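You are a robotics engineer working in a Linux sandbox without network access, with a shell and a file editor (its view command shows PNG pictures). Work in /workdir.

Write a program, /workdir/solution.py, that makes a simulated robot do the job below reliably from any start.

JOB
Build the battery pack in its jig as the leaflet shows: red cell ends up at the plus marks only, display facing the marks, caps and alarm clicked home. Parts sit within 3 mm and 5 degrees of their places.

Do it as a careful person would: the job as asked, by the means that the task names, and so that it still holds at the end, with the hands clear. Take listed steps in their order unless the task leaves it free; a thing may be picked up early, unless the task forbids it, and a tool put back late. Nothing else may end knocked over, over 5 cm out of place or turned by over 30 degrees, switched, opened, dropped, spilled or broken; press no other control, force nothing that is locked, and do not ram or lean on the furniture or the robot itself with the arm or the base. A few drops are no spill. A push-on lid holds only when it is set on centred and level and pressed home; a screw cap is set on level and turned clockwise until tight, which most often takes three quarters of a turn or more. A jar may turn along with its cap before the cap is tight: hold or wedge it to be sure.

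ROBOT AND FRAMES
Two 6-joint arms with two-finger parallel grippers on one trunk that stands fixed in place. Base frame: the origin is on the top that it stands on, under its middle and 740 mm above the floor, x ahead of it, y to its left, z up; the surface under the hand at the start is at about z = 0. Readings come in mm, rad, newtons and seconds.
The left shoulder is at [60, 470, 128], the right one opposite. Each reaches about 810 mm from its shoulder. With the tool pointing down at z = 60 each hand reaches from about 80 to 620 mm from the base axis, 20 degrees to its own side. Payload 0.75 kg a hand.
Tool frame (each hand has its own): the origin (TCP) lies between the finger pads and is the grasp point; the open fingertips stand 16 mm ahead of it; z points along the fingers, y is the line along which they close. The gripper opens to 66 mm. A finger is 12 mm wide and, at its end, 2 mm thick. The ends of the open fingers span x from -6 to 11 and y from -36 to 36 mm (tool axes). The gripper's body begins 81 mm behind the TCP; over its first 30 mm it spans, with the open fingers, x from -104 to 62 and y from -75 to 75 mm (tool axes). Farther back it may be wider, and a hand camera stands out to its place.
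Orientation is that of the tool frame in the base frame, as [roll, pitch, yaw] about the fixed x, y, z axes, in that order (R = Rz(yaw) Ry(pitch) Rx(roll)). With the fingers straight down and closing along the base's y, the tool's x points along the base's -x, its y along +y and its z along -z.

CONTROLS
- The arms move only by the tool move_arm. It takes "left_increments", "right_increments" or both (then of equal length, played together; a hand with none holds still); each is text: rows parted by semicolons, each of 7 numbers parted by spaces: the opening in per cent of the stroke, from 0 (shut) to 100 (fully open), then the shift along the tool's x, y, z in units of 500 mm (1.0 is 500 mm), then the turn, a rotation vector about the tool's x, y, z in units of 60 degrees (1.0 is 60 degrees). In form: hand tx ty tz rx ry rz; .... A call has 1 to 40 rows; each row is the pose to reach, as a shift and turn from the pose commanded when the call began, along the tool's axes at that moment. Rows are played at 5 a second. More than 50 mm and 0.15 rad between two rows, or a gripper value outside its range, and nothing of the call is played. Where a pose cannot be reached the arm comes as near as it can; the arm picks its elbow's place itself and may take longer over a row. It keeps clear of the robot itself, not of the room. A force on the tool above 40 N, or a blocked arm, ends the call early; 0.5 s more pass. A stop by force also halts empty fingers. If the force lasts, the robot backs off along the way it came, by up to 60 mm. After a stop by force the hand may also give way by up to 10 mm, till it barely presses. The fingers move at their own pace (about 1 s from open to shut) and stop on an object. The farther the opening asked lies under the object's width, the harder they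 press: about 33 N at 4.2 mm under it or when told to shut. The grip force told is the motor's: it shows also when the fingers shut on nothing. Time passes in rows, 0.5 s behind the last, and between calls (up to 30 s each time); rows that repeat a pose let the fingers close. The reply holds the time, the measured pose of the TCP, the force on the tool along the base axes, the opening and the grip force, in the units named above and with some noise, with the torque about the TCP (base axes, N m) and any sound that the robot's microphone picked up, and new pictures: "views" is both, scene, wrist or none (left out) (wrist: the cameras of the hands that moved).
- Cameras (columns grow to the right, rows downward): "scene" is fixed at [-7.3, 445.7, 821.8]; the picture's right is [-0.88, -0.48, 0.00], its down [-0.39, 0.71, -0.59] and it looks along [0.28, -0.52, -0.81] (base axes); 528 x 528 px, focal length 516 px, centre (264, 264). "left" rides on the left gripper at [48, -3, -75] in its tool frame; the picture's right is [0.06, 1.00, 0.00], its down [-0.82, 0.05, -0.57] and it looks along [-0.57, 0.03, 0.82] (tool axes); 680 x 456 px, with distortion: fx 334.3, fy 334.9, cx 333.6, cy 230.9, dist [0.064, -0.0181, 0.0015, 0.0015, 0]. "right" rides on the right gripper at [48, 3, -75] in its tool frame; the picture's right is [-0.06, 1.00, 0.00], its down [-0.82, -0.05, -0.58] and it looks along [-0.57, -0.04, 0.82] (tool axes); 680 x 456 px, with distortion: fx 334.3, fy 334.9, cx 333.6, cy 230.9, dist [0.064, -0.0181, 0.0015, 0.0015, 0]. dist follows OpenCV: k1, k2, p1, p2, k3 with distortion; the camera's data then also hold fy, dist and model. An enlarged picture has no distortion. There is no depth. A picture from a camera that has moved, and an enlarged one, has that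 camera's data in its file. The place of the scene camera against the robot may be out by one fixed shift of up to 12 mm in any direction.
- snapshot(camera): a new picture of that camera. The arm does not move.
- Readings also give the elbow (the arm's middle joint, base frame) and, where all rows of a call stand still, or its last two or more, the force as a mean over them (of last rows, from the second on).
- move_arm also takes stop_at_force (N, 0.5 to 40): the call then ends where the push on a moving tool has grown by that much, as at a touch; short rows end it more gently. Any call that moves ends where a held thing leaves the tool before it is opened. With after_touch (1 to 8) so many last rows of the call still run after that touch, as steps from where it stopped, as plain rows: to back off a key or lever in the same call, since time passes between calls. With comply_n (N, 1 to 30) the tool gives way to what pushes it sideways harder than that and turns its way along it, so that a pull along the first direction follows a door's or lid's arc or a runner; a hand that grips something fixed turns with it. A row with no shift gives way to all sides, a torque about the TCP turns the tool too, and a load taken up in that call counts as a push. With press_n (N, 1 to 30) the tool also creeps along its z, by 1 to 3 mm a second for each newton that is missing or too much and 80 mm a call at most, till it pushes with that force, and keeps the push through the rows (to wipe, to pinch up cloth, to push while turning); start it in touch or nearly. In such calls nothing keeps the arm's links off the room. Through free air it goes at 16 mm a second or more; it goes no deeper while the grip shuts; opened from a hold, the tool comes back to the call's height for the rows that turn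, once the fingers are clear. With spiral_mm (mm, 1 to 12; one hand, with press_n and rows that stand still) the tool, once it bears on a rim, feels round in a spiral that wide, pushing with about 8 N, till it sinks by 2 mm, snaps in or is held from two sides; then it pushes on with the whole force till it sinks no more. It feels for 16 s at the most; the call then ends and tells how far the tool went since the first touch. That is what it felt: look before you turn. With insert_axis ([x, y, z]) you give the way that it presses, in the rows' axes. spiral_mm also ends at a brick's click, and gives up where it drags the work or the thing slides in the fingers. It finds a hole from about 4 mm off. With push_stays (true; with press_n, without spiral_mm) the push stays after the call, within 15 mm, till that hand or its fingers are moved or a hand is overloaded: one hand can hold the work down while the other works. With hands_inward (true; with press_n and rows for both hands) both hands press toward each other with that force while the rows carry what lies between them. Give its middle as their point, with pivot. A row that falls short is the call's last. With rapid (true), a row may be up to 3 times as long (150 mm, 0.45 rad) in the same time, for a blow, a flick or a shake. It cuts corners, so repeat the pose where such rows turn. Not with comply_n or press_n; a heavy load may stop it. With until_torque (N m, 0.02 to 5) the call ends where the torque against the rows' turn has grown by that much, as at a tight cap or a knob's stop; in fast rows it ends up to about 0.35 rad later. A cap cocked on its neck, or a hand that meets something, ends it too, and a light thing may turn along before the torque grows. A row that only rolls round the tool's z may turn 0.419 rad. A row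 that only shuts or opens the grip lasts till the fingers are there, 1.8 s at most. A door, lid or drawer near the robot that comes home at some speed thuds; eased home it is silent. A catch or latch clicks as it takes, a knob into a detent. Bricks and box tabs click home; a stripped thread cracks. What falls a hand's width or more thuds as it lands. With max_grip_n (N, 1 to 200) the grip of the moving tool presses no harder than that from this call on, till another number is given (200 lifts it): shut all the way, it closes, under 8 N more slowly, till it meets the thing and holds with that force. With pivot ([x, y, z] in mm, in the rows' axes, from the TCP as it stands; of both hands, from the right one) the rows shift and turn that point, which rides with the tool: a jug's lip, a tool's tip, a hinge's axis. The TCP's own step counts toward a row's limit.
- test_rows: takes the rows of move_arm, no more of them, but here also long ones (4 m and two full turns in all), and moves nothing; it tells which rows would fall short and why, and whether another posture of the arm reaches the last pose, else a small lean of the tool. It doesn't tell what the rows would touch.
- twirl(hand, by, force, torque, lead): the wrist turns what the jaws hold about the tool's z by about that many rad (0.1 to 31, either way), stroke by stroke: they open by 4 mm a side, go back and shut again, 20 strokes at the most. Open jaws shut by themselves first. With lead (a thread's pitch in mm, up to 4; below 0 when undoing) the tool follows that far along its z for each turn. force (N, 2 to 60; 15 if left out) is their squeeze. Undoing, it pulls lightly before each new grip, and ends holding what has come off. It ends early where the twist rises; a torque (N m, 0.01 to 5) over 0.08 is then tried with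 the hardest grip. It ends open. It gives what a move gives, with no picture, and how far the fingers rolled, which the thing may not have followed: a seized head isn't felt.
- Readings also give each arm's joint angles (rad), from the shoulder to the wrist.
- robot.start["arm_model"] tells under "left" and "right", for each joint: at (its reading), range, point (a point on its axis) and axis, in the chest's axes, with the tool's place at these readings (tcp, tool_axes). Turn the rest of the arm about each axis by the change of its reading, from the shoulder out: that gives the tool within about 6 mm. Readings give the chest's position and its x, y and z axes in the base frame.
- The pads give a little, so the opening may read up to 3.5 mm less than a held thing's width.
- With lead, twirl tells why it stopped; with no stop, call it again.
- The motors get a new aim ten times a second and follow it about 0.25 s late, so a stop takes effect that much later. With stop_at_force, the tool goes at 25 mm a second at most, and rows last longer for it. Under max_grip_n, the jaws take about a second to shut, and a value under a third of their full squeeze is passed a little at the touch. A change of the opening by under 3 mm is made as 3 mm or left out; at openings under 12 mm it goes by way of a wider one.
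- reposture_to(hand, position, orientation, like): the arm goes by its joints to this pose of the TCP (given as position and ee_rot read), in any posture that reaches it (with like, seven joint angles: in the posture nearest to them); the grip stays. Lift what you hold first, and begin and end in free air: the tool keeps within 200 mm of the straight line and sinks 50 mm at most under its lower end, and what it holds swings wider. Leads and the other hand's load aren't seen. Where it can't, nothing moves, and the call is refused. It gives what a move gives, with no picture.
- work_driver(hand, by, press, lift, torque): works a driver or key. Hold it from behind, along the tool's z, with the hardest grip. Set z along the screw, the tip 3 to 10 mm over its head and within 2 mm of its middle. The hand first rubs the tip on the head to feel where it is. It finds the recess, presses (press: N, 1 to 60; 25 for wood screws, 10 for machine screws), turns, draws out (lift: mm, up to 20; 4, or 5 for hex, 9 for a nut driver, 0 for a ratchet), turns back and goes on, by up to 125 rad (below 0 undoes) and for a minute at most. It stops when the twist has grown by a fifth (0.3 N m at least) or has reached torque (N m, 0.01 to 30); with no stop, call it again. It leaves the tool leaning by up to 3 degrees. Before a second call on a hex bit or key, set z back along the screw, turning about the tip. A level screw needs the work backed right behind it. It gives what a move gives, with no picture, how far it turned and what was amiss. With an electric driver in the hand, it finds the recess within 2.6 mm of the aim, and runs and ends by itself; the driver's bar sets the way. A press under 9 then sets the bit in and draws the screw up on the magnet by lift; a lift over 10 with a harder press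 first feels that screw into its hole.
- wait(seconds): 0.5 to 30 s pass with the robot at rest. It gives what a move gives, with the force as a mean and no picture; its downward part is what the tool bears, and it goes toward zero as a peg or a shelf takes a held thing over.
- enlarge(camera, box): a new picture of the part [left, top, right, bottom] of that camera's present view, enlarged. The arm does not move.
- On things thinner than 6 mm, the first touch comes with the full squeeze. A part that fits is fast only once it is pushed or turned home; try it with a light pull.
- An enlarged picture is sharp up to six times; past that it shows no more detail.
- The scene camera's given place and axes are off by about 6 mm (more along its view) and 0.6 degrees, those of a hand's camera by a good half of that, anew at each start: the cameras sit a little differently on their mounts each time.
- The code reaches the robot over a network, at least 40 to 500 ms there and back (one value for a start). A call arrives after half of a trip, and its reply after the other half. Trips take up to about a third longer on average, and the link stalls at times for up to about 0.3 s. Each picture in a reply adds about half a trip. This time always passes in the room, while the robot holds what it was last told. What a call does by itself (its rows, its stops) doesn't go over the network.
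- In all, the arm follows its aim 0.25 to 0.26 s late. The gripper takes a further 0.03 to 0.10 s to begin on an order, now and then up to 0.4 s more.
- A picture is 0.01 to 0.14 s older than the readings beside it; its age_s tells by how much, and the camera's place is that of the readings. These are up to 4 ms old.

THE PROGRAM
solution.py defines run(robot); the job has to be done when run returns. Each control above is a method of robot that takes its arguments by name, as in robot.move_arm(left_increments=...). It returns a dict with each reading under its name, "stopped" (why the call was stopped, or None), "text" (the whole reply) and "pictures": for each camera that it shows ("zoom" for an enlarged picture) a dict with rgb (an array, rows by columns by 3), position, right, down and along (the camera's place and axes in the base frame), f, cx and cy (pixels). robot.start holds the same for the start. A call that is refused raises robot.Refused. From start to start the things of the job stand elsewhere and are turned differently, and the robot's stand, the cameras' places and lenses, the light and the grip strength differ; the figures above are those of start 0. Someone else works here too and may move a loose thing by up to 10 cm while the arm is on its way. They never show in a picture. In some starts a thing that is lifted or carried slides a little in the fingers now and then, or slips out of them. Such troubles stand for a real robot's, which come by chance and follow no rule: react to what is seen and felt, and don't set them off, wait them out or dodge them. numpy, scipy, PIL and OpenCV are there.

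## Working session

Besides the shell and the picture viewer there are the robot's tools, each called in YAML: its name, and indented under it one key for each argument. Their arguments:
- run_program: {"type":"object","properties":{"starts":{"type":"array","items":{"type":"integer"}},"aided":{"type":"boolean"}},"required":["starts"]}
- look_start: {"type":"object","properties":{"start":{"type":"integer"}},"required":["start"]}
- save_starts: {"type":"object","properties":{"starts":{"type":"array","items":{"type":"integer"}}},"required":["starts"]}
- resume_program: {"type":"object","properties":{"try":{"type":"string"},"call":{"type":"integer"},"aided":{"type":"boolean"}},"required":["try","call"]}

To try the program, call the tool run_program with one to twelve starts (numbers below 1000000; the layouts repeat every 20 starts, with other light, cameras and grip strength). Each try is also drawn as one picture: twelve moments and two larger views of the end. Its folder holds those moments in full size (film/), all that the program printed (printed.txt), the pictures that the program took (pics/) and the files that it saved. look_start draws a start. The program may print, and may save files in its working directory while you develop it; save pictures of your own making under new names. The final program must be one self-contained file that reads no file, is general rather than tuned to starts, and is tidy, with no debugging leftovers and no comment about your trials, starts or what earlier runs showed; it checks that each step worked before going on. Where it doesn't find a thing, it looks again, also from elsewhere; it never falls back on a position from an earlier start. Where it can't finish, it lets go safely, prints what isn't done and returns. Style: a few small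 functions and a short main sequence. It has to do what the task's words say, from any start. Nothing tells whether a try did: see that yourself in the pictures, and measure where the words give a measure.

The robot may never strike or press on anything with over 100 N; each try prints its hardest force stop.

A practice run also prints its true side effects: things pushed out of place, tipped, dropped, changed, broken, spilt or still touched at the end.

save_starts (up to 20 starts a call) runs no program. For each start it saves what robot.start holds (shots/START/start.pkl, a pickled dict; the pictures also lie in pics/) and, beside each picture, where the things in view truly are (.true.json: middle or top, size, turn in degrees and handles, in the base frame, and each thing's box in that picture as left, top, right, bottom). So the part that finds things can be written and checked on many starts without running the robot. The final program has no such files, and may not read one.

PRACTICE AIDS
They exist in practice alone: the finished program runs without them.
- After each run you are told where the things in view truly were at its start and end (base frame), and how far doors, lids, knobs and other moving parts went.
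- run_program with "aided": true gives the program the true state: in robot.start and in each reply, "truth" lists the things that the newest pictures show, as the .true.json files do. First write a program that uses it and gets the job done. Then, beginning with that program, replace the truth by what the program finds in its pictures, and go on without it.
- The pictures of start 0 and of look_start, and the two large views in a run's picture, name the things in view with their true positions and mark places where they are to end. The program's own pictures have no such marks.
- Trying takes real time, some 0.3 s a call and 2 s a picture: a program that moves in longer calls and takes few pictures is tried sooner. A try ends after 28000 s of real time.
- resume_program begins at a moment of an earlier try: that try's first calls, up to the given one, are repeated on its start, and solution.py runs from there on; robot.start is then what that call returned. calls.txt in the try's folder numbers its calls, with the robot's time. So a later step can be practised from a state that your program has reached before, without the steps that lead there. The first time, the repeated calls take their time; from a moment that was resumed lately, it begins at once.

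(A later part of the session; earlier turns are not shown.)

```bash
cd /workdir && cat src/a_geom.py src/b_shape.py src/c_parts.py
```

```text
from functools import lru_cache
from itertools import product

import cv2
import numpy as np
from numpy.linalg import inv, norm
from scipy.ndimage import gaussian_filter1d, maximum_filter1d
from scipy.spatial.transform import Rotation

X, Y, Z = np.eye(3)
RNG = np.random.default_rng(0)


class Trouble(Exception):
    """A step that did not work out."""


# ---------------------------------------------------------------- poses
# 4 x 4 matrices in mm, angles in degrees. These functions also take stacks of them.

def pose(shift=(0, 0, 0), rot=np.eye(3)):
    out = np.zeros(np.broadcast_shapes(np.shape(shift)[:-1], rot.shape[:-2]) + (4, 4))
    out[..., :3, :3], out[..., :3, 3], out[..., 3, 3] = rot, shift, 1
    return out


def turn(axis, degrees):
    v = np.radians(degrees)[..., None] * axis
    return pose(rot=Rotation.from_rotvec(v.reshape(-1, 3)).as_matrix().reshape(v.shape + (3,)))


def apply(t, points):
    return np.asarray(points, float) @ t[..., :3, :3].swapaxes(-1, -2) + (t[:3, 3] if t.ndim == 2 else t[..., None, :3, 3])


def step(v):
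    """The pose of six numbers: a shift and a rotation vector."""
    return pose(v[..., :3]) @ turn(v[..., 3:], 1.0)


def unstep(t):
    spin = Rotation.from_matrix(t[..., :3, :3].reshape(-1, 3, 3)).as_rotvec(degrees=True)
    return np.concatenate([t[..., :3, 3], spin.reshape(t.shape[:-2] + (3,))], -1)


def unit(v):
    return v / np.maximum(norm(v, axis=-1, keepdims=True), 1e-9)


def angle(a, b):
    return np.degrees(np.arccos(np.clip((unit(a) * unit(b)).sum(-1), -1, 1)))


# ---------------------------------------------------------------- shapes

PAINT = dict(wood=(202, 169, 134), mat=(112, 162, 137), black=(52, 52, 52), dark=(15, 15, 15),
             grey=(122, 122, 122), white=(215, 215, 210), silver=(198, 192, 186), teal=(50, 105, 108),
             red=(205, 68, 62), yellow=(190, 157, 46), pcb=(68, 148, 92), orange=(225, 125, 50),
             amber=(200, 145, 40), blue=(62, 108, 190))
HUE = {name: i for i, name in enumerate(PAINT)}


def tones(rgb):
    """Red against green, blue against green and brightness, all as logarithms."""
    logs = np.log(np.asarray(rgb, np.float32) + 20)
    return logs @ np.float32([[1, 0, 0.15], [-1, -1, 0.15], [0, 1, 0.15]])


TONES = tones(list(PAINT.values()))


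def box(paint, size, z0, z1, at=(0, 0), bevel=0.0):
    half = np.array(size) / 2
    return [(*(at - half), z0, *(at + half), z1, HUE[paint], 0, bevel)]


def disc(paint, width, z0, z1, at=(0, 0), bevel=0.0):
    return [box(paint, (width, width), z0, z1, at)[0][:7] + (1, bevel)]


def walls(paint, outer, inner, z0, z1, at=(0, 0)):
    (ox, oy), (ix, iy) = outer, inner
    return [solid for s in (-1, 1) for solid in
            box(paint, ((ox - ix) / 2, oy), z0, z1, (at[0] + s * (ox + ix) / 4, at[1]))
            + box(paint, (ix, (oy - iy) / 2), z0, z1, (at[0], at[1] + s * (oy + iy) / 4))]


class Shape:
    """Upright boxes and cylinders, with sample points along their edges."""

    def __init__(self, solids, spacing=1.5):
        table = np.array(solids, float)
        self.solids = solids
        self.lo, self.hi = table[:, :3], table[:, 3:6]
        self.paint, self.round, self.bevel = table[:, 6].astype(int), table[:, 7] > 0, table[:, 8]
        self.mid, self.half = (self.lo + self.hi) / 2, (self.hi - self.lo) / 2
        self.bounds = np.array([self.lo.min(0), self.hi.max(0)])
        self.corners = np.array(np.meshgrid(*self.bounds.T)).reshape(3, -1).T
        self.spacing = spacing
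        point, n1, n2, owner = (np.concatenate(c) for c in zip(*self.outline()))
        e = 0.01
        a, b, across = (self.gaps(point + e * i * n1 + e * j * n2) < 0 for i, j in ((1, -1), (-1, 1), (1, 1)))
        ridge = ~(a | b | across).any(1)
        seam = (a.any(1) ^ b.any(1)) & ~((a | b) & (self.paint == self.paint[owner, None])).any(1)
        real = ridge | seam
        self.edges = point[real], n1[real], n2[real], owner[real]

    def outline(self):
        for i, (mid, half) in enumerate(zip(self.mid, self.half)):
            def spread(length):
                n = int(np.clip(length / self.spacing, 1, 70))
                return (np.arange(n)[:, None] + 0.5) / n
            if self.round[i]:
                a = spread(max(2 * np.pi * half[0], 10 * self.spacing)) * 2 * np.pi
                out = np.cos(a) * X + np.sin(a) * Y
                lines = [(mid + out * half[0] + s * half[2] * Z, out, s * Z) for s in (-1, 1)]
            else:
                lines = [(mid + half * (a * u + b * v + (2 * spread(2 * half @ w) - 1) * w), a * u, b * v)
                         for u, v, w in ((X, Y, Z), (Y, Z, X), (Z, X, Y)) if half @ w > 0.6
                         for a in (-1, 1) for b in (-1, 1)]
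            for p, n1, n2 in lines:
                yield p, n1 + 0 * p, n2 + 0 * p, np.full(len(p), i)

    def gaps(self, points):
        """Distance from each point to each solid; below zero inside."""
        d = np.abs(points[:, None] - self.mid)
        q = d - self.half
        if self.round.any():
            q[:, self.round, 0] = np.hypot(d[:, self.round, 0], d[:, self.round, 1]) - self.half[self.round, 0]
            q[:, self.round, 1] = -1e3
        return np.linalg.norm(np.maximum(q, 0), axis=2) + np.minimum(q.max(2), 0)

    def skin(self, count):
        """Points spread over the outside, with their normals and paints."""
        points = RNG.uniform(self.bounds[0] - 0.5, self.bounds[1] + 0.5, (150 * count, 3))
        gaps = self.gaps(points)
        near = np.flatnonzero(np.abs(gaps.min(1) - 0.25) < 0.25)[:count]
        points, gaps = points[near], gaps[near]
        normals = unit(np.transpose([self.gaps(points + 0.01 * axis).min(1) - gaps.min(1) for axis in (X, Y, Z)]))
        return points - 0.5 * normals, normals, self.paint[gaps.argmin(1)]

    def cast(self, eye, rays):
        """How far along each ray the shape is met, and the paint there."""
        far, paint = np.full(len(rays), np.inf), np.zeros(len(rays), int)
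        per = 1 / np.where(np.abs(rays) < 1e-9, 1e-9, rays)
        a, b = (self.bounds[0] - eye) * per, (self.bounds[1] - eye) * per
        use = np.flatnonzero(np.minimum(a, b).max(1) <= np.maximum(a, b).min(1))
        if len(use):
            enter, leave = [], []
            for k in range(3):
                a, b = np.outer(per[use, k], self.lo[:, k] - eye[k]), np.outer(per[use, k], self.hi[:, k] - eye[k])
                enter.append(np.minimum(a, b))
                leave.append(np.maximum(a, b))
            if self.round.any():
                flat, to = rays[use, :2], self.mid[self.round, :2] - eye[:2]
                aa, bb = (flat ** 2).sum(1, keepdims=True) + 1e-12, flat @ to.T
                root = bb ** 2 - aa * ((to ** 2).sum(1) - self.half[self.round, 0] ** 2)
                reach = np.sign(root) * np.sqrt(np.abs(root))
                enter[0][:, self.round], leave[0][:, self.round] = (bb - reach) / aa, (bb + reach) / aa
            enter = np.maximum(np.maximum(enter[0], enter[1]), enter[2])
            enter[(enter > np.minimum(np.minimum(leave[0], leave[1]), leave[2])) | (enter < 0)] = np.inf
            far[use], paint[use] = enter.min(1), self.paint[enter.argmin(1)]
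        return far, paint

    def edges_from(self, eye):
        """Edge points as sharp corners and as they look rounded, and their directions, with the cylinders' flanks."""
        point, n1, n2, owner = self.edges
        ray, along = unit(point - eye), np.cross(n1, n2)
        facing = np.c_[(ray * n1).sum(1), (ray * n2).sum(1)] < 0
        side = unit(np.cross(along, ray))
        side *= np.sign((side * (n1 + n2)).sum(1, keepdims=True))
        side = np.where(facing.all(1, keepdims=True), unit(n1 + n2), side)
        points, alongs = [point], [along]
        for i in np.flatnonzero(self.round & (self.half[:, 2] > 1)):
            to = eye - self.mid[i]
            spread = np.arccos(min(1, self.half[i, 0] / np.hypot(to[0], to[1])))
            height = np.arange(self.lo[i, 2] + 1, self.hi[i, 2] - self.bevel[i] - 0.5, self.spacing)[:, None] * Z
            for a in np.arctan2(to[1], to[0]) + np.array([-spread, spread]):
                points.append(self.mid[i] * (1, 1, 0) + self.half[i, 0] * (np.cos(a) * X + np.sin(a) * Y) + height)
                alongs.append(Z + 0 * height)
        rounded = point + self.bevel[owner, None] * (side - n1 - n2)
        return np.concatenate(points), np.concatenate([rounded] + points[1:]), np.concatenate(alongs)


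# ---------------------------------------------------------------- the kit
# Every frame has its origin at the middle of the underside, y along the pack towards its
# plus end, and x pointing away from the marks.

BOARD_TOP, PITCH, PIN_Y = 9.2, 25.0, 83.5
ENDS = (1, -1)


def case_solids():
    s = walls("black", (28, 153.4), (22.6, 147.6), BOARD_TOP, 38.7) + box("black", (22.6, 147.6), BOARD_TOP, 12)
    for k in range(6):
        at = (-14.2, (2.5 - k) * PITCH)
        s += box("black", (22.6, 2.4), 12, 38.7, (0, at[1] + PITCH / 2)) if k else []
        s += box("white" if k % 2 else "red", (0.4, 10.2), 27.9, 31.1, at)
        s += [] if k % 2 else box("red", (0.4, 3.2), 24.4, 34.6, at)
    for end in ENDS:
        s += box("black", (28, 13.3), BOARD_TOP, 66.5, (0, 83.35 * end), 0.6)
        s += disc("silver", 4.8, 66.5, 94, (0, PIN_Y * end), 2.2)
    return s


def board_solids():
    """The project board with its jig, holders and rails."""
    s = box("mat", (255.7, 545.6), BOARD_TOP - 0.6, BOARD_TOP, (45, 0))
    s += walls("grey", (40.7, 193.1), (29.5, 181.5), BOARD_TOP, 19.7)
    s += walls("grey", (11.5, 27.3), (4.4, 19.7), BOARD_TOP, 16.2, (3.3, -189.9))
    for k in range(6):
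        s += walls("grey", (28.7, 28.7), (22.7, 22.7), BOARD_TOP, 22.8, (60 * (k // 3) - 17, 45 * (k % 3) + 142.2))
    for end in ENDS:
        s += box("grey", (104.8, 8), BOARD_TOP, 17.7, (111.1, 50 * end - 112), 0.6)
    return s


def cell_solids():
    return (disc("silver", 17, 0, 0.1) + disc("teal", 21, 0.1, 61, bevel=0.5)
            + disc("red", 21.2, 61, 69.7, bevel=0.5) + disc("silver", 8, 69.7, 70))


def spacer_solids():
    s = walls("yellow", (28, 153), (22, 147), 0, 10)
    for k in range(-2, 3):
        s += box("yellow", (22, 3), 0, 10, (0, k * PITCH))
    for end in ENDS:
        s += box("yellow", (28, 14), 0, 16, (0, PIN_Y * end)) + disc("dark", 5.6, -0.02, 16.02, (0, PIN_Y * end))
    return s


def contact_solids():
    s = box("pcb", (28, 181), 0, 3) + walls("white", (9.4, 24.4), (4, 19), 3, 10, (0, -32))
    s += box("amber", (13.8, 22), 3, 9.8, (0, 40)) + box("amber", (8, 15.6), 9.8, 16.9, (0, 40))
    for k in range(-2, 3):
        s += box("silver", (4.2, 42.2), 3, 3.2, (-10.5 if k % 2 else 10.5, k * PITCH))
    return s + [solid for end in ENDS for solid in disc("dark", 5.8, -0.02, 3.02, (0, PIN_Y * end))]


def lock_cap_solids():
    return disc("orange", 16, 0, 13) + disc("orange", 13, 13, 14.5) + disc("dark", 6, -0.02, 1)


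def alarm_solids():
    s = box("black", (12.8, 38), 6, 30, bevel=1.0) + box("silver", (3.6, 18.4), 0, 6)
    s += box("red", (0.5, 30.3), 12.3, 26, (-6.65, 0))
    return s + [solid for end in ENDS for solid in disc("grey", 9, 30, 30.3, (0, 9.1 * end))]


def socket_cap_solids():
    return (box("blue", (13.4, 21), 0, 8.9) + box("blue", (13.2, 20.8), 8.9, 16.8, bevel=0.8)
            + box("dark", (10.5, 18), -0.02, 1))


class Kind:
    """A kind of part: its shape, the ways it can lie, and the ways it can be pinched.

    lies are its turns about y at rest. folds is in how many turns about z it looks the same.
    A pinch is (point, closing axis, width, cost). The part meets its seat entry mm above home.
    """

    def __init__(self, name, solids, count, lies, folds, entry, pinches, clicks=False):
        self.name, self.shape, self.count = name, Shape(solids), count
        self.pinches, self.entry, self.clicks = pinches, entry, clicks
        self.skin = self.shape.skin(400)
        self.twins = turn(Z, np.arange(folds) * 360 / folds)
        self.middle = self.shape.bounds[1, 2] / 2 * Z
        turns = turn(Y, np.array(lies)) @ pose(-self.middle)
        self.rests = pose(-apply(turns, self.shape.corners)[..., 2].min(1)[:, None] * Z) @ turns


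class Part:
    def __init__(self, kind, at):
        self.kind, self.at, self.seat = kind, at, None

    @property
    def middle(self):
        return apply(self.at, self.kind.middle)


CASE = Shape(case_solids())
BOARD = Shape(board_solids() + case_solids(), 2.0)
STAND = Shape(disc("grey", 96, 0, 90) + disc("grey", 64, 90, 450, (-10, 0))
              + box("black", (320, 220), 0, 30, (10, 470)) + box("black", (320, 220), 0, 30, (10, -470)), 20)
CELL = Kind("cell", cell_solids(), 6, (0, 180, 90), 24, 27,
            [(z * Z, Y, 21, cost) for z, cost in ((12, 0), (22, 0.3), (35, 2), (48, 0.3), (58, 0))])
SPACER = Kind("spacer", spacer_solids(), 1, (0,), 2, 27.5, [((0, y, 6), X, 28, abs(y) / 12) for y in (0, -25, 25, -50, 50)])
CONTACT = Kind("contact board", contact_solids(), 1, (0,), 1, 11.5,
               [(1.5 * Z, X, 28, 0), ((0, 36, 8.5), X, 13.8, 3), ((0, -28, 8.5), X, 9.4, 5)])
LOCK_CAP = Kind("lock cap", lock_cap_solids(), 2, (0, 180, 90), 24, 8.5, [(7.25 * Z, Y, 16, 0), (7.25 * Z, Z, 14.5, 4)], True)
ALARM = Kind("alarm", alarm_solids(), 1, (0, 90, -90, 180), 1, 9,
             [(21 * Z, X, 12.8, 0), (18 * Z, Z, 24, 6)] + [((x, 0, 19), Y, 38, 1 + abs(x)) for x in (0, -3, 3)], True)
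SOCKET_CAP = Kind("socket cap", socket_cap_solids(), 1, (0, 90, 180), 2, 7,
                  [(9 * Z, X, 13.4, 0), (8.4 * Z, Z, 16.8, 5)] + [((x, 0, 9), Y, 21, abs(x)) for x in (0, -3, 3)], True)
KINDS = (CELL, SPACER, CONTACT, LOCK_CAP, ALARM, SOCKET_CAP)

# The leaflet's steps: the kind of part, its seat, and the kind of part that it is aimed by (None for the case).
STEPS = [(CELL, pose((0, (2.5 - k) * PITCH, 82 if k % 2 else 12)) @ turn(Y, 180 * (k % 2)), None) for k in range(6)]
STEPS += [(SPACER, pose(66.5 * Z), None), (CONTACT, pose(82.5 * Z), SPACER)]
STEPS += [(LOCK_CAP, pose((0, PIN_Y * end, 85.5)), CONTACT) for end in ENDS]
STEPS += [(ALARM, pose((0, -32, 86.5)), CONTACT), (SOCKET_CAP, pose((0, 40, 92.3)), CONTACT)]
```

```bash
cd /workdir && cat src/d_fit.py src/e_hand.py src/f_arm.py
```

```text
# ---------------------------------------------------------------- pictures and fitting

def stated_pose(picture):
    axes = np.array([picture[k] for k in ("right", "down", "along")]).T
    return pose(picture["position"], Rotation.from_matrix(axes).as_matrix())


class View:
    """A picture without distortion, and the pose of the camera that took it."""

    def __init__(self, picture, at=None):
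        self.rgb, self.f = picture["rgb"], picture["f"]
        self.centre = np.array([picture["cx"], picture["cy"]]) - 0.5
        if "dist" in picture:
            lens = np.array([[self.f, 0, self.centre[0]], [0, picture["fy"], self.centre[1]], [0, 0, 1]])
            plain = np.array([[self.f, 0, self.centre[0]], [0, self.f, self.centre[1]], [0, 0, 1]])
            self.rgb = cv2.undistort(self.rgb, lens, np.array(picture["dist"], float), None, plain)
        self.pose = stated_pose(picture) if at is None else at
        self.soft = cv2.GaussianBlur(np.float32(self.rgb), (0, 0), 0.7)
        self.open = (self.rgb.max(2) > 0).astype(np.uint8)
        self.open[:3] = self.open[-3:] = self.open[:, :3] = self.open[:, -3:] = 0

    @property
    def eye(self):
        return self.pose[:3, 3]

    def project(self, points):
        p = apply(inv(self.pose), points)
        return self.centre + self.f * p[..., :2] / np.maximum(p[..., 2:], 1)

    def rays(self, pixels):
        flat = (np.asarray(pixels, float) - self.centre) / self.f
        return unit(np.concatenate([flat, np.ones_like(flat[..., :1])], -1) @ self.pose[:3, :3].T)

    def on_level(self, pixels, z):
        ray = self.rays(pixels)
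        return self.eye + ray * (z - self.eye[2]) / np.minimum(ray[..., 2:], -0.05)

    def shows(self, pixels):
        return sample(self.open, pixels, cv2.INTER_NEAREST) > 0


def sample(image, pixels, mode=cv2.INTER_LINEAR):
    grid = np.float32(pixels) if pixels.ndim == 3 else np.float32(pixels)[:, None]
    if not grid.size:
        return np.zeros(pixels.shape[:-1] + image.shape[2:], image.dtype)
    out = cv2.remap(image, grid, None, mode)
    return out if pixels.ndim == 3 else out[:, 0]


def trace(bodies, eye, rays):
    """Range and paint of what each ray meets first, among the bodies and the table."""
    far = np.where(rays[:, 2] < 0, -eye[2] / np.minimum(rays[:, 2], -1e-9), np.inf)
    paint = np.full(len(rays), HUE["wood"])
    for shape, at in bodies:
        reach, hue = shape.cast(apply(inv(at), eye), rays @ at[:3, :3])
        paint = np.where(reach < far, hue, paint)
        far = np.minimum(far, reach)
    return far, paint


def visible_edges(view, shape, at, others):
    """Edge points of a body that a view should show: place, pixel, normal and the paints on both sides."""
    corner, point, along = shape.edges_from(apply(inv(at), view.eye))
    corner, point, along = apply(at, corner), apply(at, point), along @ at[:3, :3].T
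    pixel = view.project(corner)
    run = view.project(corner + 0.1 * along) - pixel
    reach = np.linalg.norm(corner - view.eye, axis=1)
    keep = np.flatnonzero(view.shows(pixel) & (np.linalg.norm(run, axis=1) * reach > 0.03 * view.f))
    bodies = [(shape, at)] + list(others)
    keep = keep[trace(bodies, view.eye, unit(corner[keep] - view.eye))[0] > reach[keep] - 0.5]
    point, pixel, normal, scale = point[keep], pixel[keep], unit(run[keep, ::-1] * (1, -1)), view.f / reach[keep]
    beside = np.concatenate([pixel + k * normal for k in (-3, -1, 1, 3)])
    paint = trace(bodies, view.eye, view.rays(beside))[1].reshape(4, -1).T
    keep = (paint[:, 0] == paint[:, 1]) & (paint[:, 2] == paint[:, 3]) & ((paint[:, 1] != paint[:, 2]) | (scale > 2.5))
    return point[keep], view.project(point[keep]), normal[keep], paint[keep, 1:3]


def edge_response(view, pixel, normal, paints, span):
    """At every pixel step along each edge's normal: the gradient, and how like that edge it looks."""
    line = pixel[:, None] + np.arange(-span - 1, span + 2)[None, :, None] * normal[:, None]
    across = (normal[:, ::-1] * (1, -1))[:, None]
    profile = sum(sample(view.soft, line + k * across) for k in (-1.3, 0, 1.3)) / 3
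    slope = tones(profile[:, 2:]) - tones(profile[:, :-2])
    wanted = TONES[paints[:, 1]] - TONES[paints[:, 0]]
    agree = np.clip(1.5 * (unit(slope) * unit(wanted)[:, None]).sum(2), 0, 1)
    agree = np.where(paints[:, :1] != paints[:, 1:], agree, 0.5)
    power, free = (slope ** 2).sum(2), sample(view.open, line, cv2.INTER_NEAREST)
    like = agree * power / (power + 0.07 ** 2) * free[:, 2:] * free[:, :-2]
    return np.linalg.norm(profile[:, 2:] - profile[:, :-2], axis=2), like


def edge_rows(view, point, normal, frame):
    """Pixels that each edge point moves along its normal per mm and degree that the frame moves."""
    local = apply(inv(view.pose), point)
    towards = np.c_[normal, -(normal * local[:, :2]).sum(1) / local[:, 2]] * (view.f / local[:, 2:])
    towards = towards @ view.pose[:3, :3].T @ frame[:3, :3]
    return np.c_[towards, np.radians(np.cross(apply(inv(frame), point), towards))]


def nearest_peaks(strength, like, guess, width):
    """For each edge point the best gradient peak near the guess: its offset and its worth."""
    span = strength.shape[1] // 2
    left, mid, right = strength[:, :-2], strength[:, 1:-1], strength[:, 2:]
    peak = (mid >= left) & (mid > right)
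    where = np.arange(1 - span, span) + 0.5 * (right - left) / np.maximum(2 * mid - left - right, 1e-6) * peak
    worth = peak * like[:, 1:-1] * np.exp(-0.5 * ((where - guess[:, None]) / width) ** 2)
    best = np.arange(len(mid)), worth.argmax(1)
    return where[best], worth[best]


def coarse_shift(rows, response, spread):
    """The pose change, searched from many draws of the prior, under which most edge points fall on edges."""
    rarity = ((rows @ np.linalg.inv(rows.T @ rows + np.linalg.inv(spread))) * rows).sum(1)
    pick = RNG.choice(len(rows), 400, p=rarity / rarity.sum())
    rows, response, span = rows[pick], np.pad(response[pick], ((0, 0), (1, 1))), response.shape[1] // 2 + 1
    prior, offsets = np.linalg.inv(spread), np.arange(-span, span + 1)
    outer = (rows[:, :, None] * rows[:, None]).reshape(-1, 36)
    tries = (RNG.normal(size=(1500, 6)) * RNG.uniform(0, 1.4, (1500, 1))) @ np.linalg.cholesky(spread).T
    for blur, keep in zip(np.geomspace(max(span / 12, 1.5), 1.0, 5), (120, 60, 30, 15, 8)):
        mass = gaussian_filter1d(response, blur, axis=1, mode="constant")
        centre = gaussian_filter1d(response * offsets, blur, axis=1, mode="constant") / (mass + 1e-6)
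        mass[:, [0, -1]] = 0
        for _ in range(4):
            index = np.arange(len(rows)), np.clip(np.rint(tries @ rows.T) + span, 0, 2 * span).astype(int)
            trust = mass[index] * blur
            best = np.argsort(0.002 * ((tries @ prior) * tries).sum(1) - np.sqrt(trust + 0.05).mean(1))[:keep]
            trust = trust[best] * 100 / len(rows) / blur ** 2
            pull = (trust * centre[index[0], index[1][best]]) @ rows
            tries = np.linalg.solve((trust @ outer).reshape(-1, 6, 6) + prior, pull[..., None])[..., 0]
    return tries[0]


def fit(shape, at, views, sigma, others=(), frame=None, coarse=True, edges=visible_edges):
    """Moves a body till its edges lie on those in the views.

    sigma is how unsure its pose is (mm and degrees, along and about the axes of frame).
    Returns the pose, the share of its edges that was found, and what the views tell of the pose.
    """
    frame = at if frame is None else frame
    spread = np.diag(np.square(sigma, dtype=float)) if np.ndim(sigma) == 1 else sigma
    prior, total = np.linalg.inv(spread), np.zeros(6)
    share, info = 0.0, np.zeros((6, 6))
    for wide in ((True, False, False) if coarse else (False, False)):
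        now = frame @ step(total) @ inv(frame) @ at
        seen = [(view, *edges(view, shape, now, others)) for view in views]
        seen = [s for s in seen if len(s[1]) > 3]
        if sum(len(s[1]) for s in seen) < 12:
            return at, 0.0, np.zeros((6, 6))
        rows = np.concatenate([edge_rows(s[0], s[1], s[3], frame @ pose(total[:3])) for s in seen])
        span = int(np.clip(2.5 * np.sqrt(((rows @ spread) * rows).sum(1)).mean() + 4, 8, 90)) if wide else 7
        strength, like = map(np.concatenate, zip(*(edge_response(s[0], *s[2:], span) for s in seen)))
        change = np.zeros(6)
        if wide:
            change = coarse_shift(rows, like ** 2, spread)
        for width in (3, 2.2, 1.6, 1.2, 1.2):
            where, worth = nearest_peaks(strength, like, rows @ change, width)
            trust = worth / max(1.0, worth.sum() / 40) / 0.6 ** 2
            info = (rows.T * trust) @ rows
            change = np.linalg.solve(info + prior, (rows.T * trust) @ where - prior @ total)
        total = unstep(pose(total[:3]) @ step(change) @ step(np.r_[0, 0, 0, total[3:]]))
        share = worth.sum() / sum(np.where(s[4][:, 0] == s[4][:, 1], 0.5, 1.0).sum() for s in seen)
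    return frame @ step(total) @ inv(frame) @ at, share, info


# ---------------------------------------------------------------- the hand (tool axes)

TIP = 16.0
# Sections of a finger: z, its x from and to, and its inner and outer face beyond half the opening.
FINGER = np.array([[TIP, -5.1, 5.1, 0.8, 2.1], [-18.7, -18.5, 11.8, 4.6, 16.7],
                   [-38.7, -26.3, 21.0, 6.8, 26.0], [-50, -30, 31, 7, 29], [-72, -24, 24, 7, 29]])
# The rest of the hand as boxes: rail, camera, mount and wrist.
PALM = [((-24, -78, -102), (30, 78, -73)), ((30, -12, -95), (64, 12, -68)),
        ((-106, -32, -135), (-40, 32, -92)), ((-38, -42, -235), (38, 42, -100))]


def finger_corners(opening, side, z):
    x0, x1, inner, outer = (np.interp(-z, -FINGER[:, 0], FINGER[:, k]) for k in range(1, 5))
    return np.array([(x, side * (opening / 2 + y), z) for x, y in ((x0, inner), (x1, inner), (x1, outer), (x0, outer))])


def hand_points(opening):
    """Points on the outside of the hand, and for each its grade: fingertip, finger or palm."""
    sections = [finger_corners(opening, side, z) for side in ENDS for z in (TIP, 10, 2, -8, -18, -28, -38, -50, -62)]
    points = [np.r_[corners, (corners[::2] + corners[1::2]) / 2] for corners in sections]
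    for lo, hi in PALM:
        grid = np.array(np.meshgrid(*(np.linspace(a, b, int((b - a) / 28) + 2) for a, b in zip(lo, hi)))).reshape(3, -1).T
        points.append(grid[((grid == lo) | (grid == hi)).any(1)])
    points = np.concatenate(points)
    return points, np.digitize(-points[:, 2], [0, 65])


def hide_fingers(view, tool, opening):
    for side in ENDS:
        for near, far in zip(FINGER[:-1, 0], FINGER[1:, 0]):
            corners = np.r_[finger_corners(opening, side, near), finger_corners(opening, side, far)]
            outline = cv2.convexHull(np.int32(np.rint(view.project(apply(tool, corners)))))
            cv2.fillConvexPoly(view.open, outline, 0)
            cv2.polylines(view.open, [outline], True, 0, int(view.f / 70))


def finger_edges(view, opening, tool, _others):
    """The outline of the fingertips, in the form that visible_edges gives."""
    found = []
    for side in ENDS:
        tip, root = finger_corners(opening, side, TIP), finger_corners(opening, side, -18.7)
        middle = view.project(apply(tool, np.r_[tip, root].mean(0)))
        for a, b in ((tip[0], tip[1]), (tip[0], root[0]), (tip[2], root[2])):
            point = apply(tool, a + np.linspace(0.1, 0.9, 12)[:, None] * (b - a))
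            pixel = view.project(point)
            normal = unit(pixel[-1] - pixel[0])[::-1] * (1, -1)
            normal *= np.sign(normal @ (pixel[0] - middle))
            found.append((point, pixel, normal + 0 * pixel, np.tile([HUE["black"], HUE["silver"]], (12, 1))))
    return [np.concatenate(column) for column in zip(*found)]


def true_mount(pictures, mount, opening):
    """The camera's pose on the hand, from where its pictures show the fingers."""
    views = [View(picture, mount) for picture in pictures]
    tool = np.eye(4)
    for sigma in ([5, 5, 6, 0.3, 0.3, 0.3], [2, 2, 3, 0.2, 0.2, 0.2]):
        tool, share, _ = fit(opening, tool, views, sigma, frame=mount, edges=finger_edges)
    return inv(tool) @ mount, share


# ---------------------------------------------------------------- the arms

SHOULDER = dict(left=(60, 470, 128), right=(60, -470, 128))
LINKS = ((0 * Z, Z), (0 * Z, Y), (60 * X + 300 * Z, Y), (300 * Z, Z), (0 * Z, Y), (0 * Z, Z))
WRIST = 199.7
FRICTION = np.array([0.12, 0.6, 0.4, 0.13, 0.25, 0.18])  # how far each joint trails its aim
# How far the readings may be from the truth: joint zeros, flex per N m, the arm's foot, the tool.
ERRORS = np.ravel([[2.5] * 6, [0.01, 0.4, 0.6, 1.5, 1.5, 0.01], [12, 12, 3, 0.3, 0.3, 1.5], [3, 3, 3, 0.7, 0.7, 0.7]])
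UNMODELLED = np.diag(np.square([1.0, 1.0, 1.0, 0.25, 0.25, 0.2]))


def chain(q):
    """The tool's pose from the shoulder, and each joint's place and axis."""
    at, places, axes = np.eye(4), [], []
    for k, (shift, axis) in enumerate(LINKS):
        at = at @ pose(shift) @ turn(axis, q[..., k])
        places.append(at[..., :3, 3])
        axes.append(at[..., :3, :3] @ axis)
    return at @ pose(WRIST * Z), np.stack(places, -2), np.stack(axes, -2)


def unchain(tool):
    """The joint angles for a tool pose from the shoulder; a stretched arm where it is too far."""
    wrist = tool[..., :3, 3] - WRIST * tool[..., :3, 2]
    upper, kink, fore = norm(LINKS[2][0]), np.radians(angle(LINKS[2][0], Z)), norm(LINKS[3][0])
    bend = np.arccos(np.clip(((wrist ** 2).sum(-1) - upper ** 2 - fore ** 2) / (2 * upper * fore), -1, 1))
    lean = np.radians(angle(wrist, Z)) - np.arctan2(fore * np.sin(bend), upper + fore * np.cos(bend)) - kink
    waist, lean, bend = np.degrees([np.arctan2(wrist[..., 1], wrist[..., 0]), lean, bend + kink])
    m = turn(Y, -lean - bend) @ turn(Z, -waist) @ tool
    hand = np.degrees([np.arctan2(m[..., 1, 2], m[..., 0, 2]), np.arccos(np.clip(m[..., 2, 2], -1, 1)),
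                       np.arctan2(m[..., 2, 1], -m[..., 2, 0])])
    return np.stack([waist, lean, bend, *hand], -1)


def levers(q, point):
    """Torque at each joint per newton of upward force at a point of the hand."""
    tool, places, axes = chain(q)
    return np.cross(axes, (tool @ pose(point))[..., None, :3, 3] - places)[..., 2] / 1000


def weight(q):
    return -7.4 * levers(q, -120 * Z)


def strain(q):
    """How awkward a posture is: near a joint's stop, stretched, or with a straight wrist."""
    easy = np.array([[-150, -80, 62, -70, 50, -140], [150, 55, 150, 70, 108, 140]])
    worst = np.array([[-170, -100, 36, -130, 18, -168], [170, 67, 172, 130, 121, 168]])
    return (20 * np.maximum((q[..., None, :] - easy) / (worst - easy), 0) ** 4).sum((-1, -2))


class Arm:
    """One arm: what it reads, where it truly is, and how to get it somewhere."""

    def __init__(self, robot, side):
        self.robot, self.side, self.foot = robot, side, pose(SHOULDER[side])
        self.errors, self.spread, self.sightings = 0 * ERRORS, np.diag(ERRORS ** 2), []
        self.held, self.in_hand = None, None
        self.note(robot.start)
        self.aim, self.opening, self.sag, self.lead = self.q, 100.0, np.zeros(6), np.zeros(6)
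        self.stated_mount = inv(self.read) @ stated_pose(robot.start["pictures"][side])
        self.mount = true_mount([robot.start["pictures"][side]], self.stated_mount, self.width)[0]

    def note(self, reply):
        turned = Rotation.from_euler("xyz", reply[self.side + "_ee_rot"]).as_matrix()
        self.read, self.width = pose(reply[self.side + "_position"], turned), reply[self.side + "_gripper_width"]
        self.q, self.reply = unchain(inv(self.foot) @ self.read), reply

    def model(self, q, errors=None):
        """The true pose of the tool at these joint readings."""
        zero, flex, foot, tool = np.split(self.errors if errors is None else errors, 4, axis=-1)
        return self.foot @ step(foot) @ chain(q + zero + flex * weight(q))[0] @ step(tool)

    @property
    def tool(self):
        return self.model(self.q)

    def joints(self, tool):
        """The joint readings at which the tool truly has this pose."""
        zero, flex, foot, offset = np.split(self.errors, 4)
        q = plain = unchain(inv(self.foot @ step(foot)) @ tool @ inv(step(offset))) - zero
        for _ in range(2):
            q = plain - flex * weight(q)
        return q

    def misses(self, q, cameras):
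        """How far these camera poses are from the model's, and how that changes with the model's errors."""
        nudged = self.errors + 0.01 * np.eye(len(ERRORS) + 1, len(ERRORS), -1)
        miss = unstep(inv(cameras) @ self.model(q, nudged[:, None]) @ self.mount)
        return miss[0], np.moveaxis(miss[1:] - miss[0], 0, -1) / 0.01

    def learn(self, camera, info):
        """Refits the model with one more sighting of where the camera truly is."""
        self.sightings.append((self.q, camera, info @ inv(np.eye(6) + UNMODELLED @ info)))
        q, cameras, trust = map(np.array, zip(*self.sightings))
        for robust in (0, 0, 1, 1):
            miss, slope = self.misses(q, cameras)
            held = trust / (1 + robust * np.einsum("ni,nij,nj->n", miss, trust, miss) / 20)[:, None, None]
            pull = slope.swapaxes(1, 2) @ held
            self.spread = inv((pull @ slope).sum(0) + np.diag(ERRORS ** -2.0))
            self.errors = self.errors - self.spread @ ((pull @ miss[..., None]).sum(0)[:, 0] + self.errors / ERRORS ** 2)

    def doubt(self):
        """The covariance of the camera's pose, in its own axes."""
        slope = self.misses(self.q[None], self.tool @ self.mount)[1][0]
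        return slope @ self.spread @ slope.T + UNMODELLED

    def play(self, aims, pace=45.0, **options):
        """Sends joint aims as rows of at most pace mm. False if the robot stopped early."""
        rows = []
        for a, b in zip([self.aim, *aims], aims):
            shift, spin = norm(unstep(inv(chain(a)[0]) @ chain(b)[0]).reshape(2, 3), axis=1)
            n = int(max(shift / pace, spin / 6.0, np.abs(b - a).max() / 6.0)) + 1
            rows += list(np.linspace(a, b, n + 1)[1:])
        for first in range(0, len(rows), 18):
            part = np.array(rows[first:first + 18])
            moves = unstep(inv(chain(self.aim)[0]) @ chain(part)[0]) / np.repeat([500, 60], 3)
            text = "; ".join(" ".join(f"{v:.5f}" for v in (self.opening, *move)) for move in moves)
            self.note(self.robot.move_arm(**{self.side + "_increments": text}, **options))
            self.aim = part[-1]
            if self.reply["stopped"]:
                self.aim = self.q
                return False
        return True

    def follow(self, path, pace=45.0, free=True, **options):
        """Moves through these joint readings, aiming ahead by what friction and sag take off."""
        if min(q[2] for q in path) < 27:
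            raise Trouble("out of reach")
        aims = []
        for move, q in zip(np.diff([self.q, *path], axis=0), path):
            self.lead = np.clip(self.lead + 2 * move, -FRICTION, FRICTION)
            aims.append(q - self.sag + self.lead)
        done = self.play(aims, pace, **options)
        if done and free:
            self.sag = np.clip(self.sag + (np.abs(self.lead) >= FRICTION) * (self.q - path[-1]), -2, 2)
        return done

    def line(self, tool, pace=10.0, **options):
        """Moves the tool straight to a pose."""
        here = self.tool
        move = unstep(inv(here) @ tool)
        parts = np.linspace(0, 1, int(norm(move) / (0.8 * pace)) + 2)[1:, None]
        return self.follow(self.joints(here @ step(parts * move)), pace, **options)

    def nudge(self, shift, rows=2, **options):
        """Shifts the aim along the base axes, whatever the arm meets."""
        aim = chain(self.aim)[0]
        return self.play(unchain(pose(np.linspace(0, 1, rows + 1)[1:, None] * shift) @ aim), **options)

    def creep(self, tool, point, free, give):
        """Sinks to a pose in short steps, or till the aim has gone give mm on without the tool.

        While more than free mm remain, a point of the hand is steered onto its plumb line. Gives the height left.
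        """
        lags = []
        while True:
            miss = apply(self.tool, point) - apply(tool, point)
            lags.append(self.read[2, 3] - (self.foot @ chain(self.aim)[0])[2, 3])
            DEBUG('   creep', miss, 'lag %.2f' % lags[-1], np.array(self.reply[self.side + '_wrist_force']), self.width, self.reply['stopped'], HEARD(self.reply))
            if miss[2] < 0.5 or lags[-1] - min(lags) > give:
                return miss[2]
            steer = np.clip(-0.7 * miss[:2], -1.5, 1.5) * (miss[2] > free)
            if not self.nudge(np.r_[steer, -1.0]):
                return miss[2]

    def grip(self, width, **options):
        self.opening = float(np.clip(width / 0.66, 0, 100))
        self.play([self.aim] * 3, **options)

    def view(self, picture):
        tool = self.tool
        view = View(picture, tool @ self.mount @ inv(self.read @ self.stated_mount) @ stated_pose(picture))
        hide_fingers(view, tool, self.width)
        return view

    def look(self):
        self.play([self.aim], views="wrist")
        return self.view(self.reply["pictures"][self.side])

    def zoom(self, points):
        """An enlarged view that holds these points, as far as the camera has them in sight."""
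        plain = self.robot.start["pictures"][self.side]
        size = np.array(plain["rgb"].shape[1::-1])
        local = apply(inv(self.tool @ self.mount), points)
        pixels = np.clip((plain["cx"], plain["cy"]) + plain["f"] * local[:, :2] / np.maximum(local[:, 2:], 1), 0, size)
        half = size * np.clip((np.ptp(pixels, axis=0) / size).max() * 0.55, 1 / 10, 0.49)
        middle = np.clip((pixels.min(0) + pixels.max(0)) / 2, half, size - half)
        box = [int(v) for v in (*(middle - half), *(middle + half))]
        return self.view(self.robot.enlarge(camera=self.side, box=box)["pictures"]["zoom"])
```

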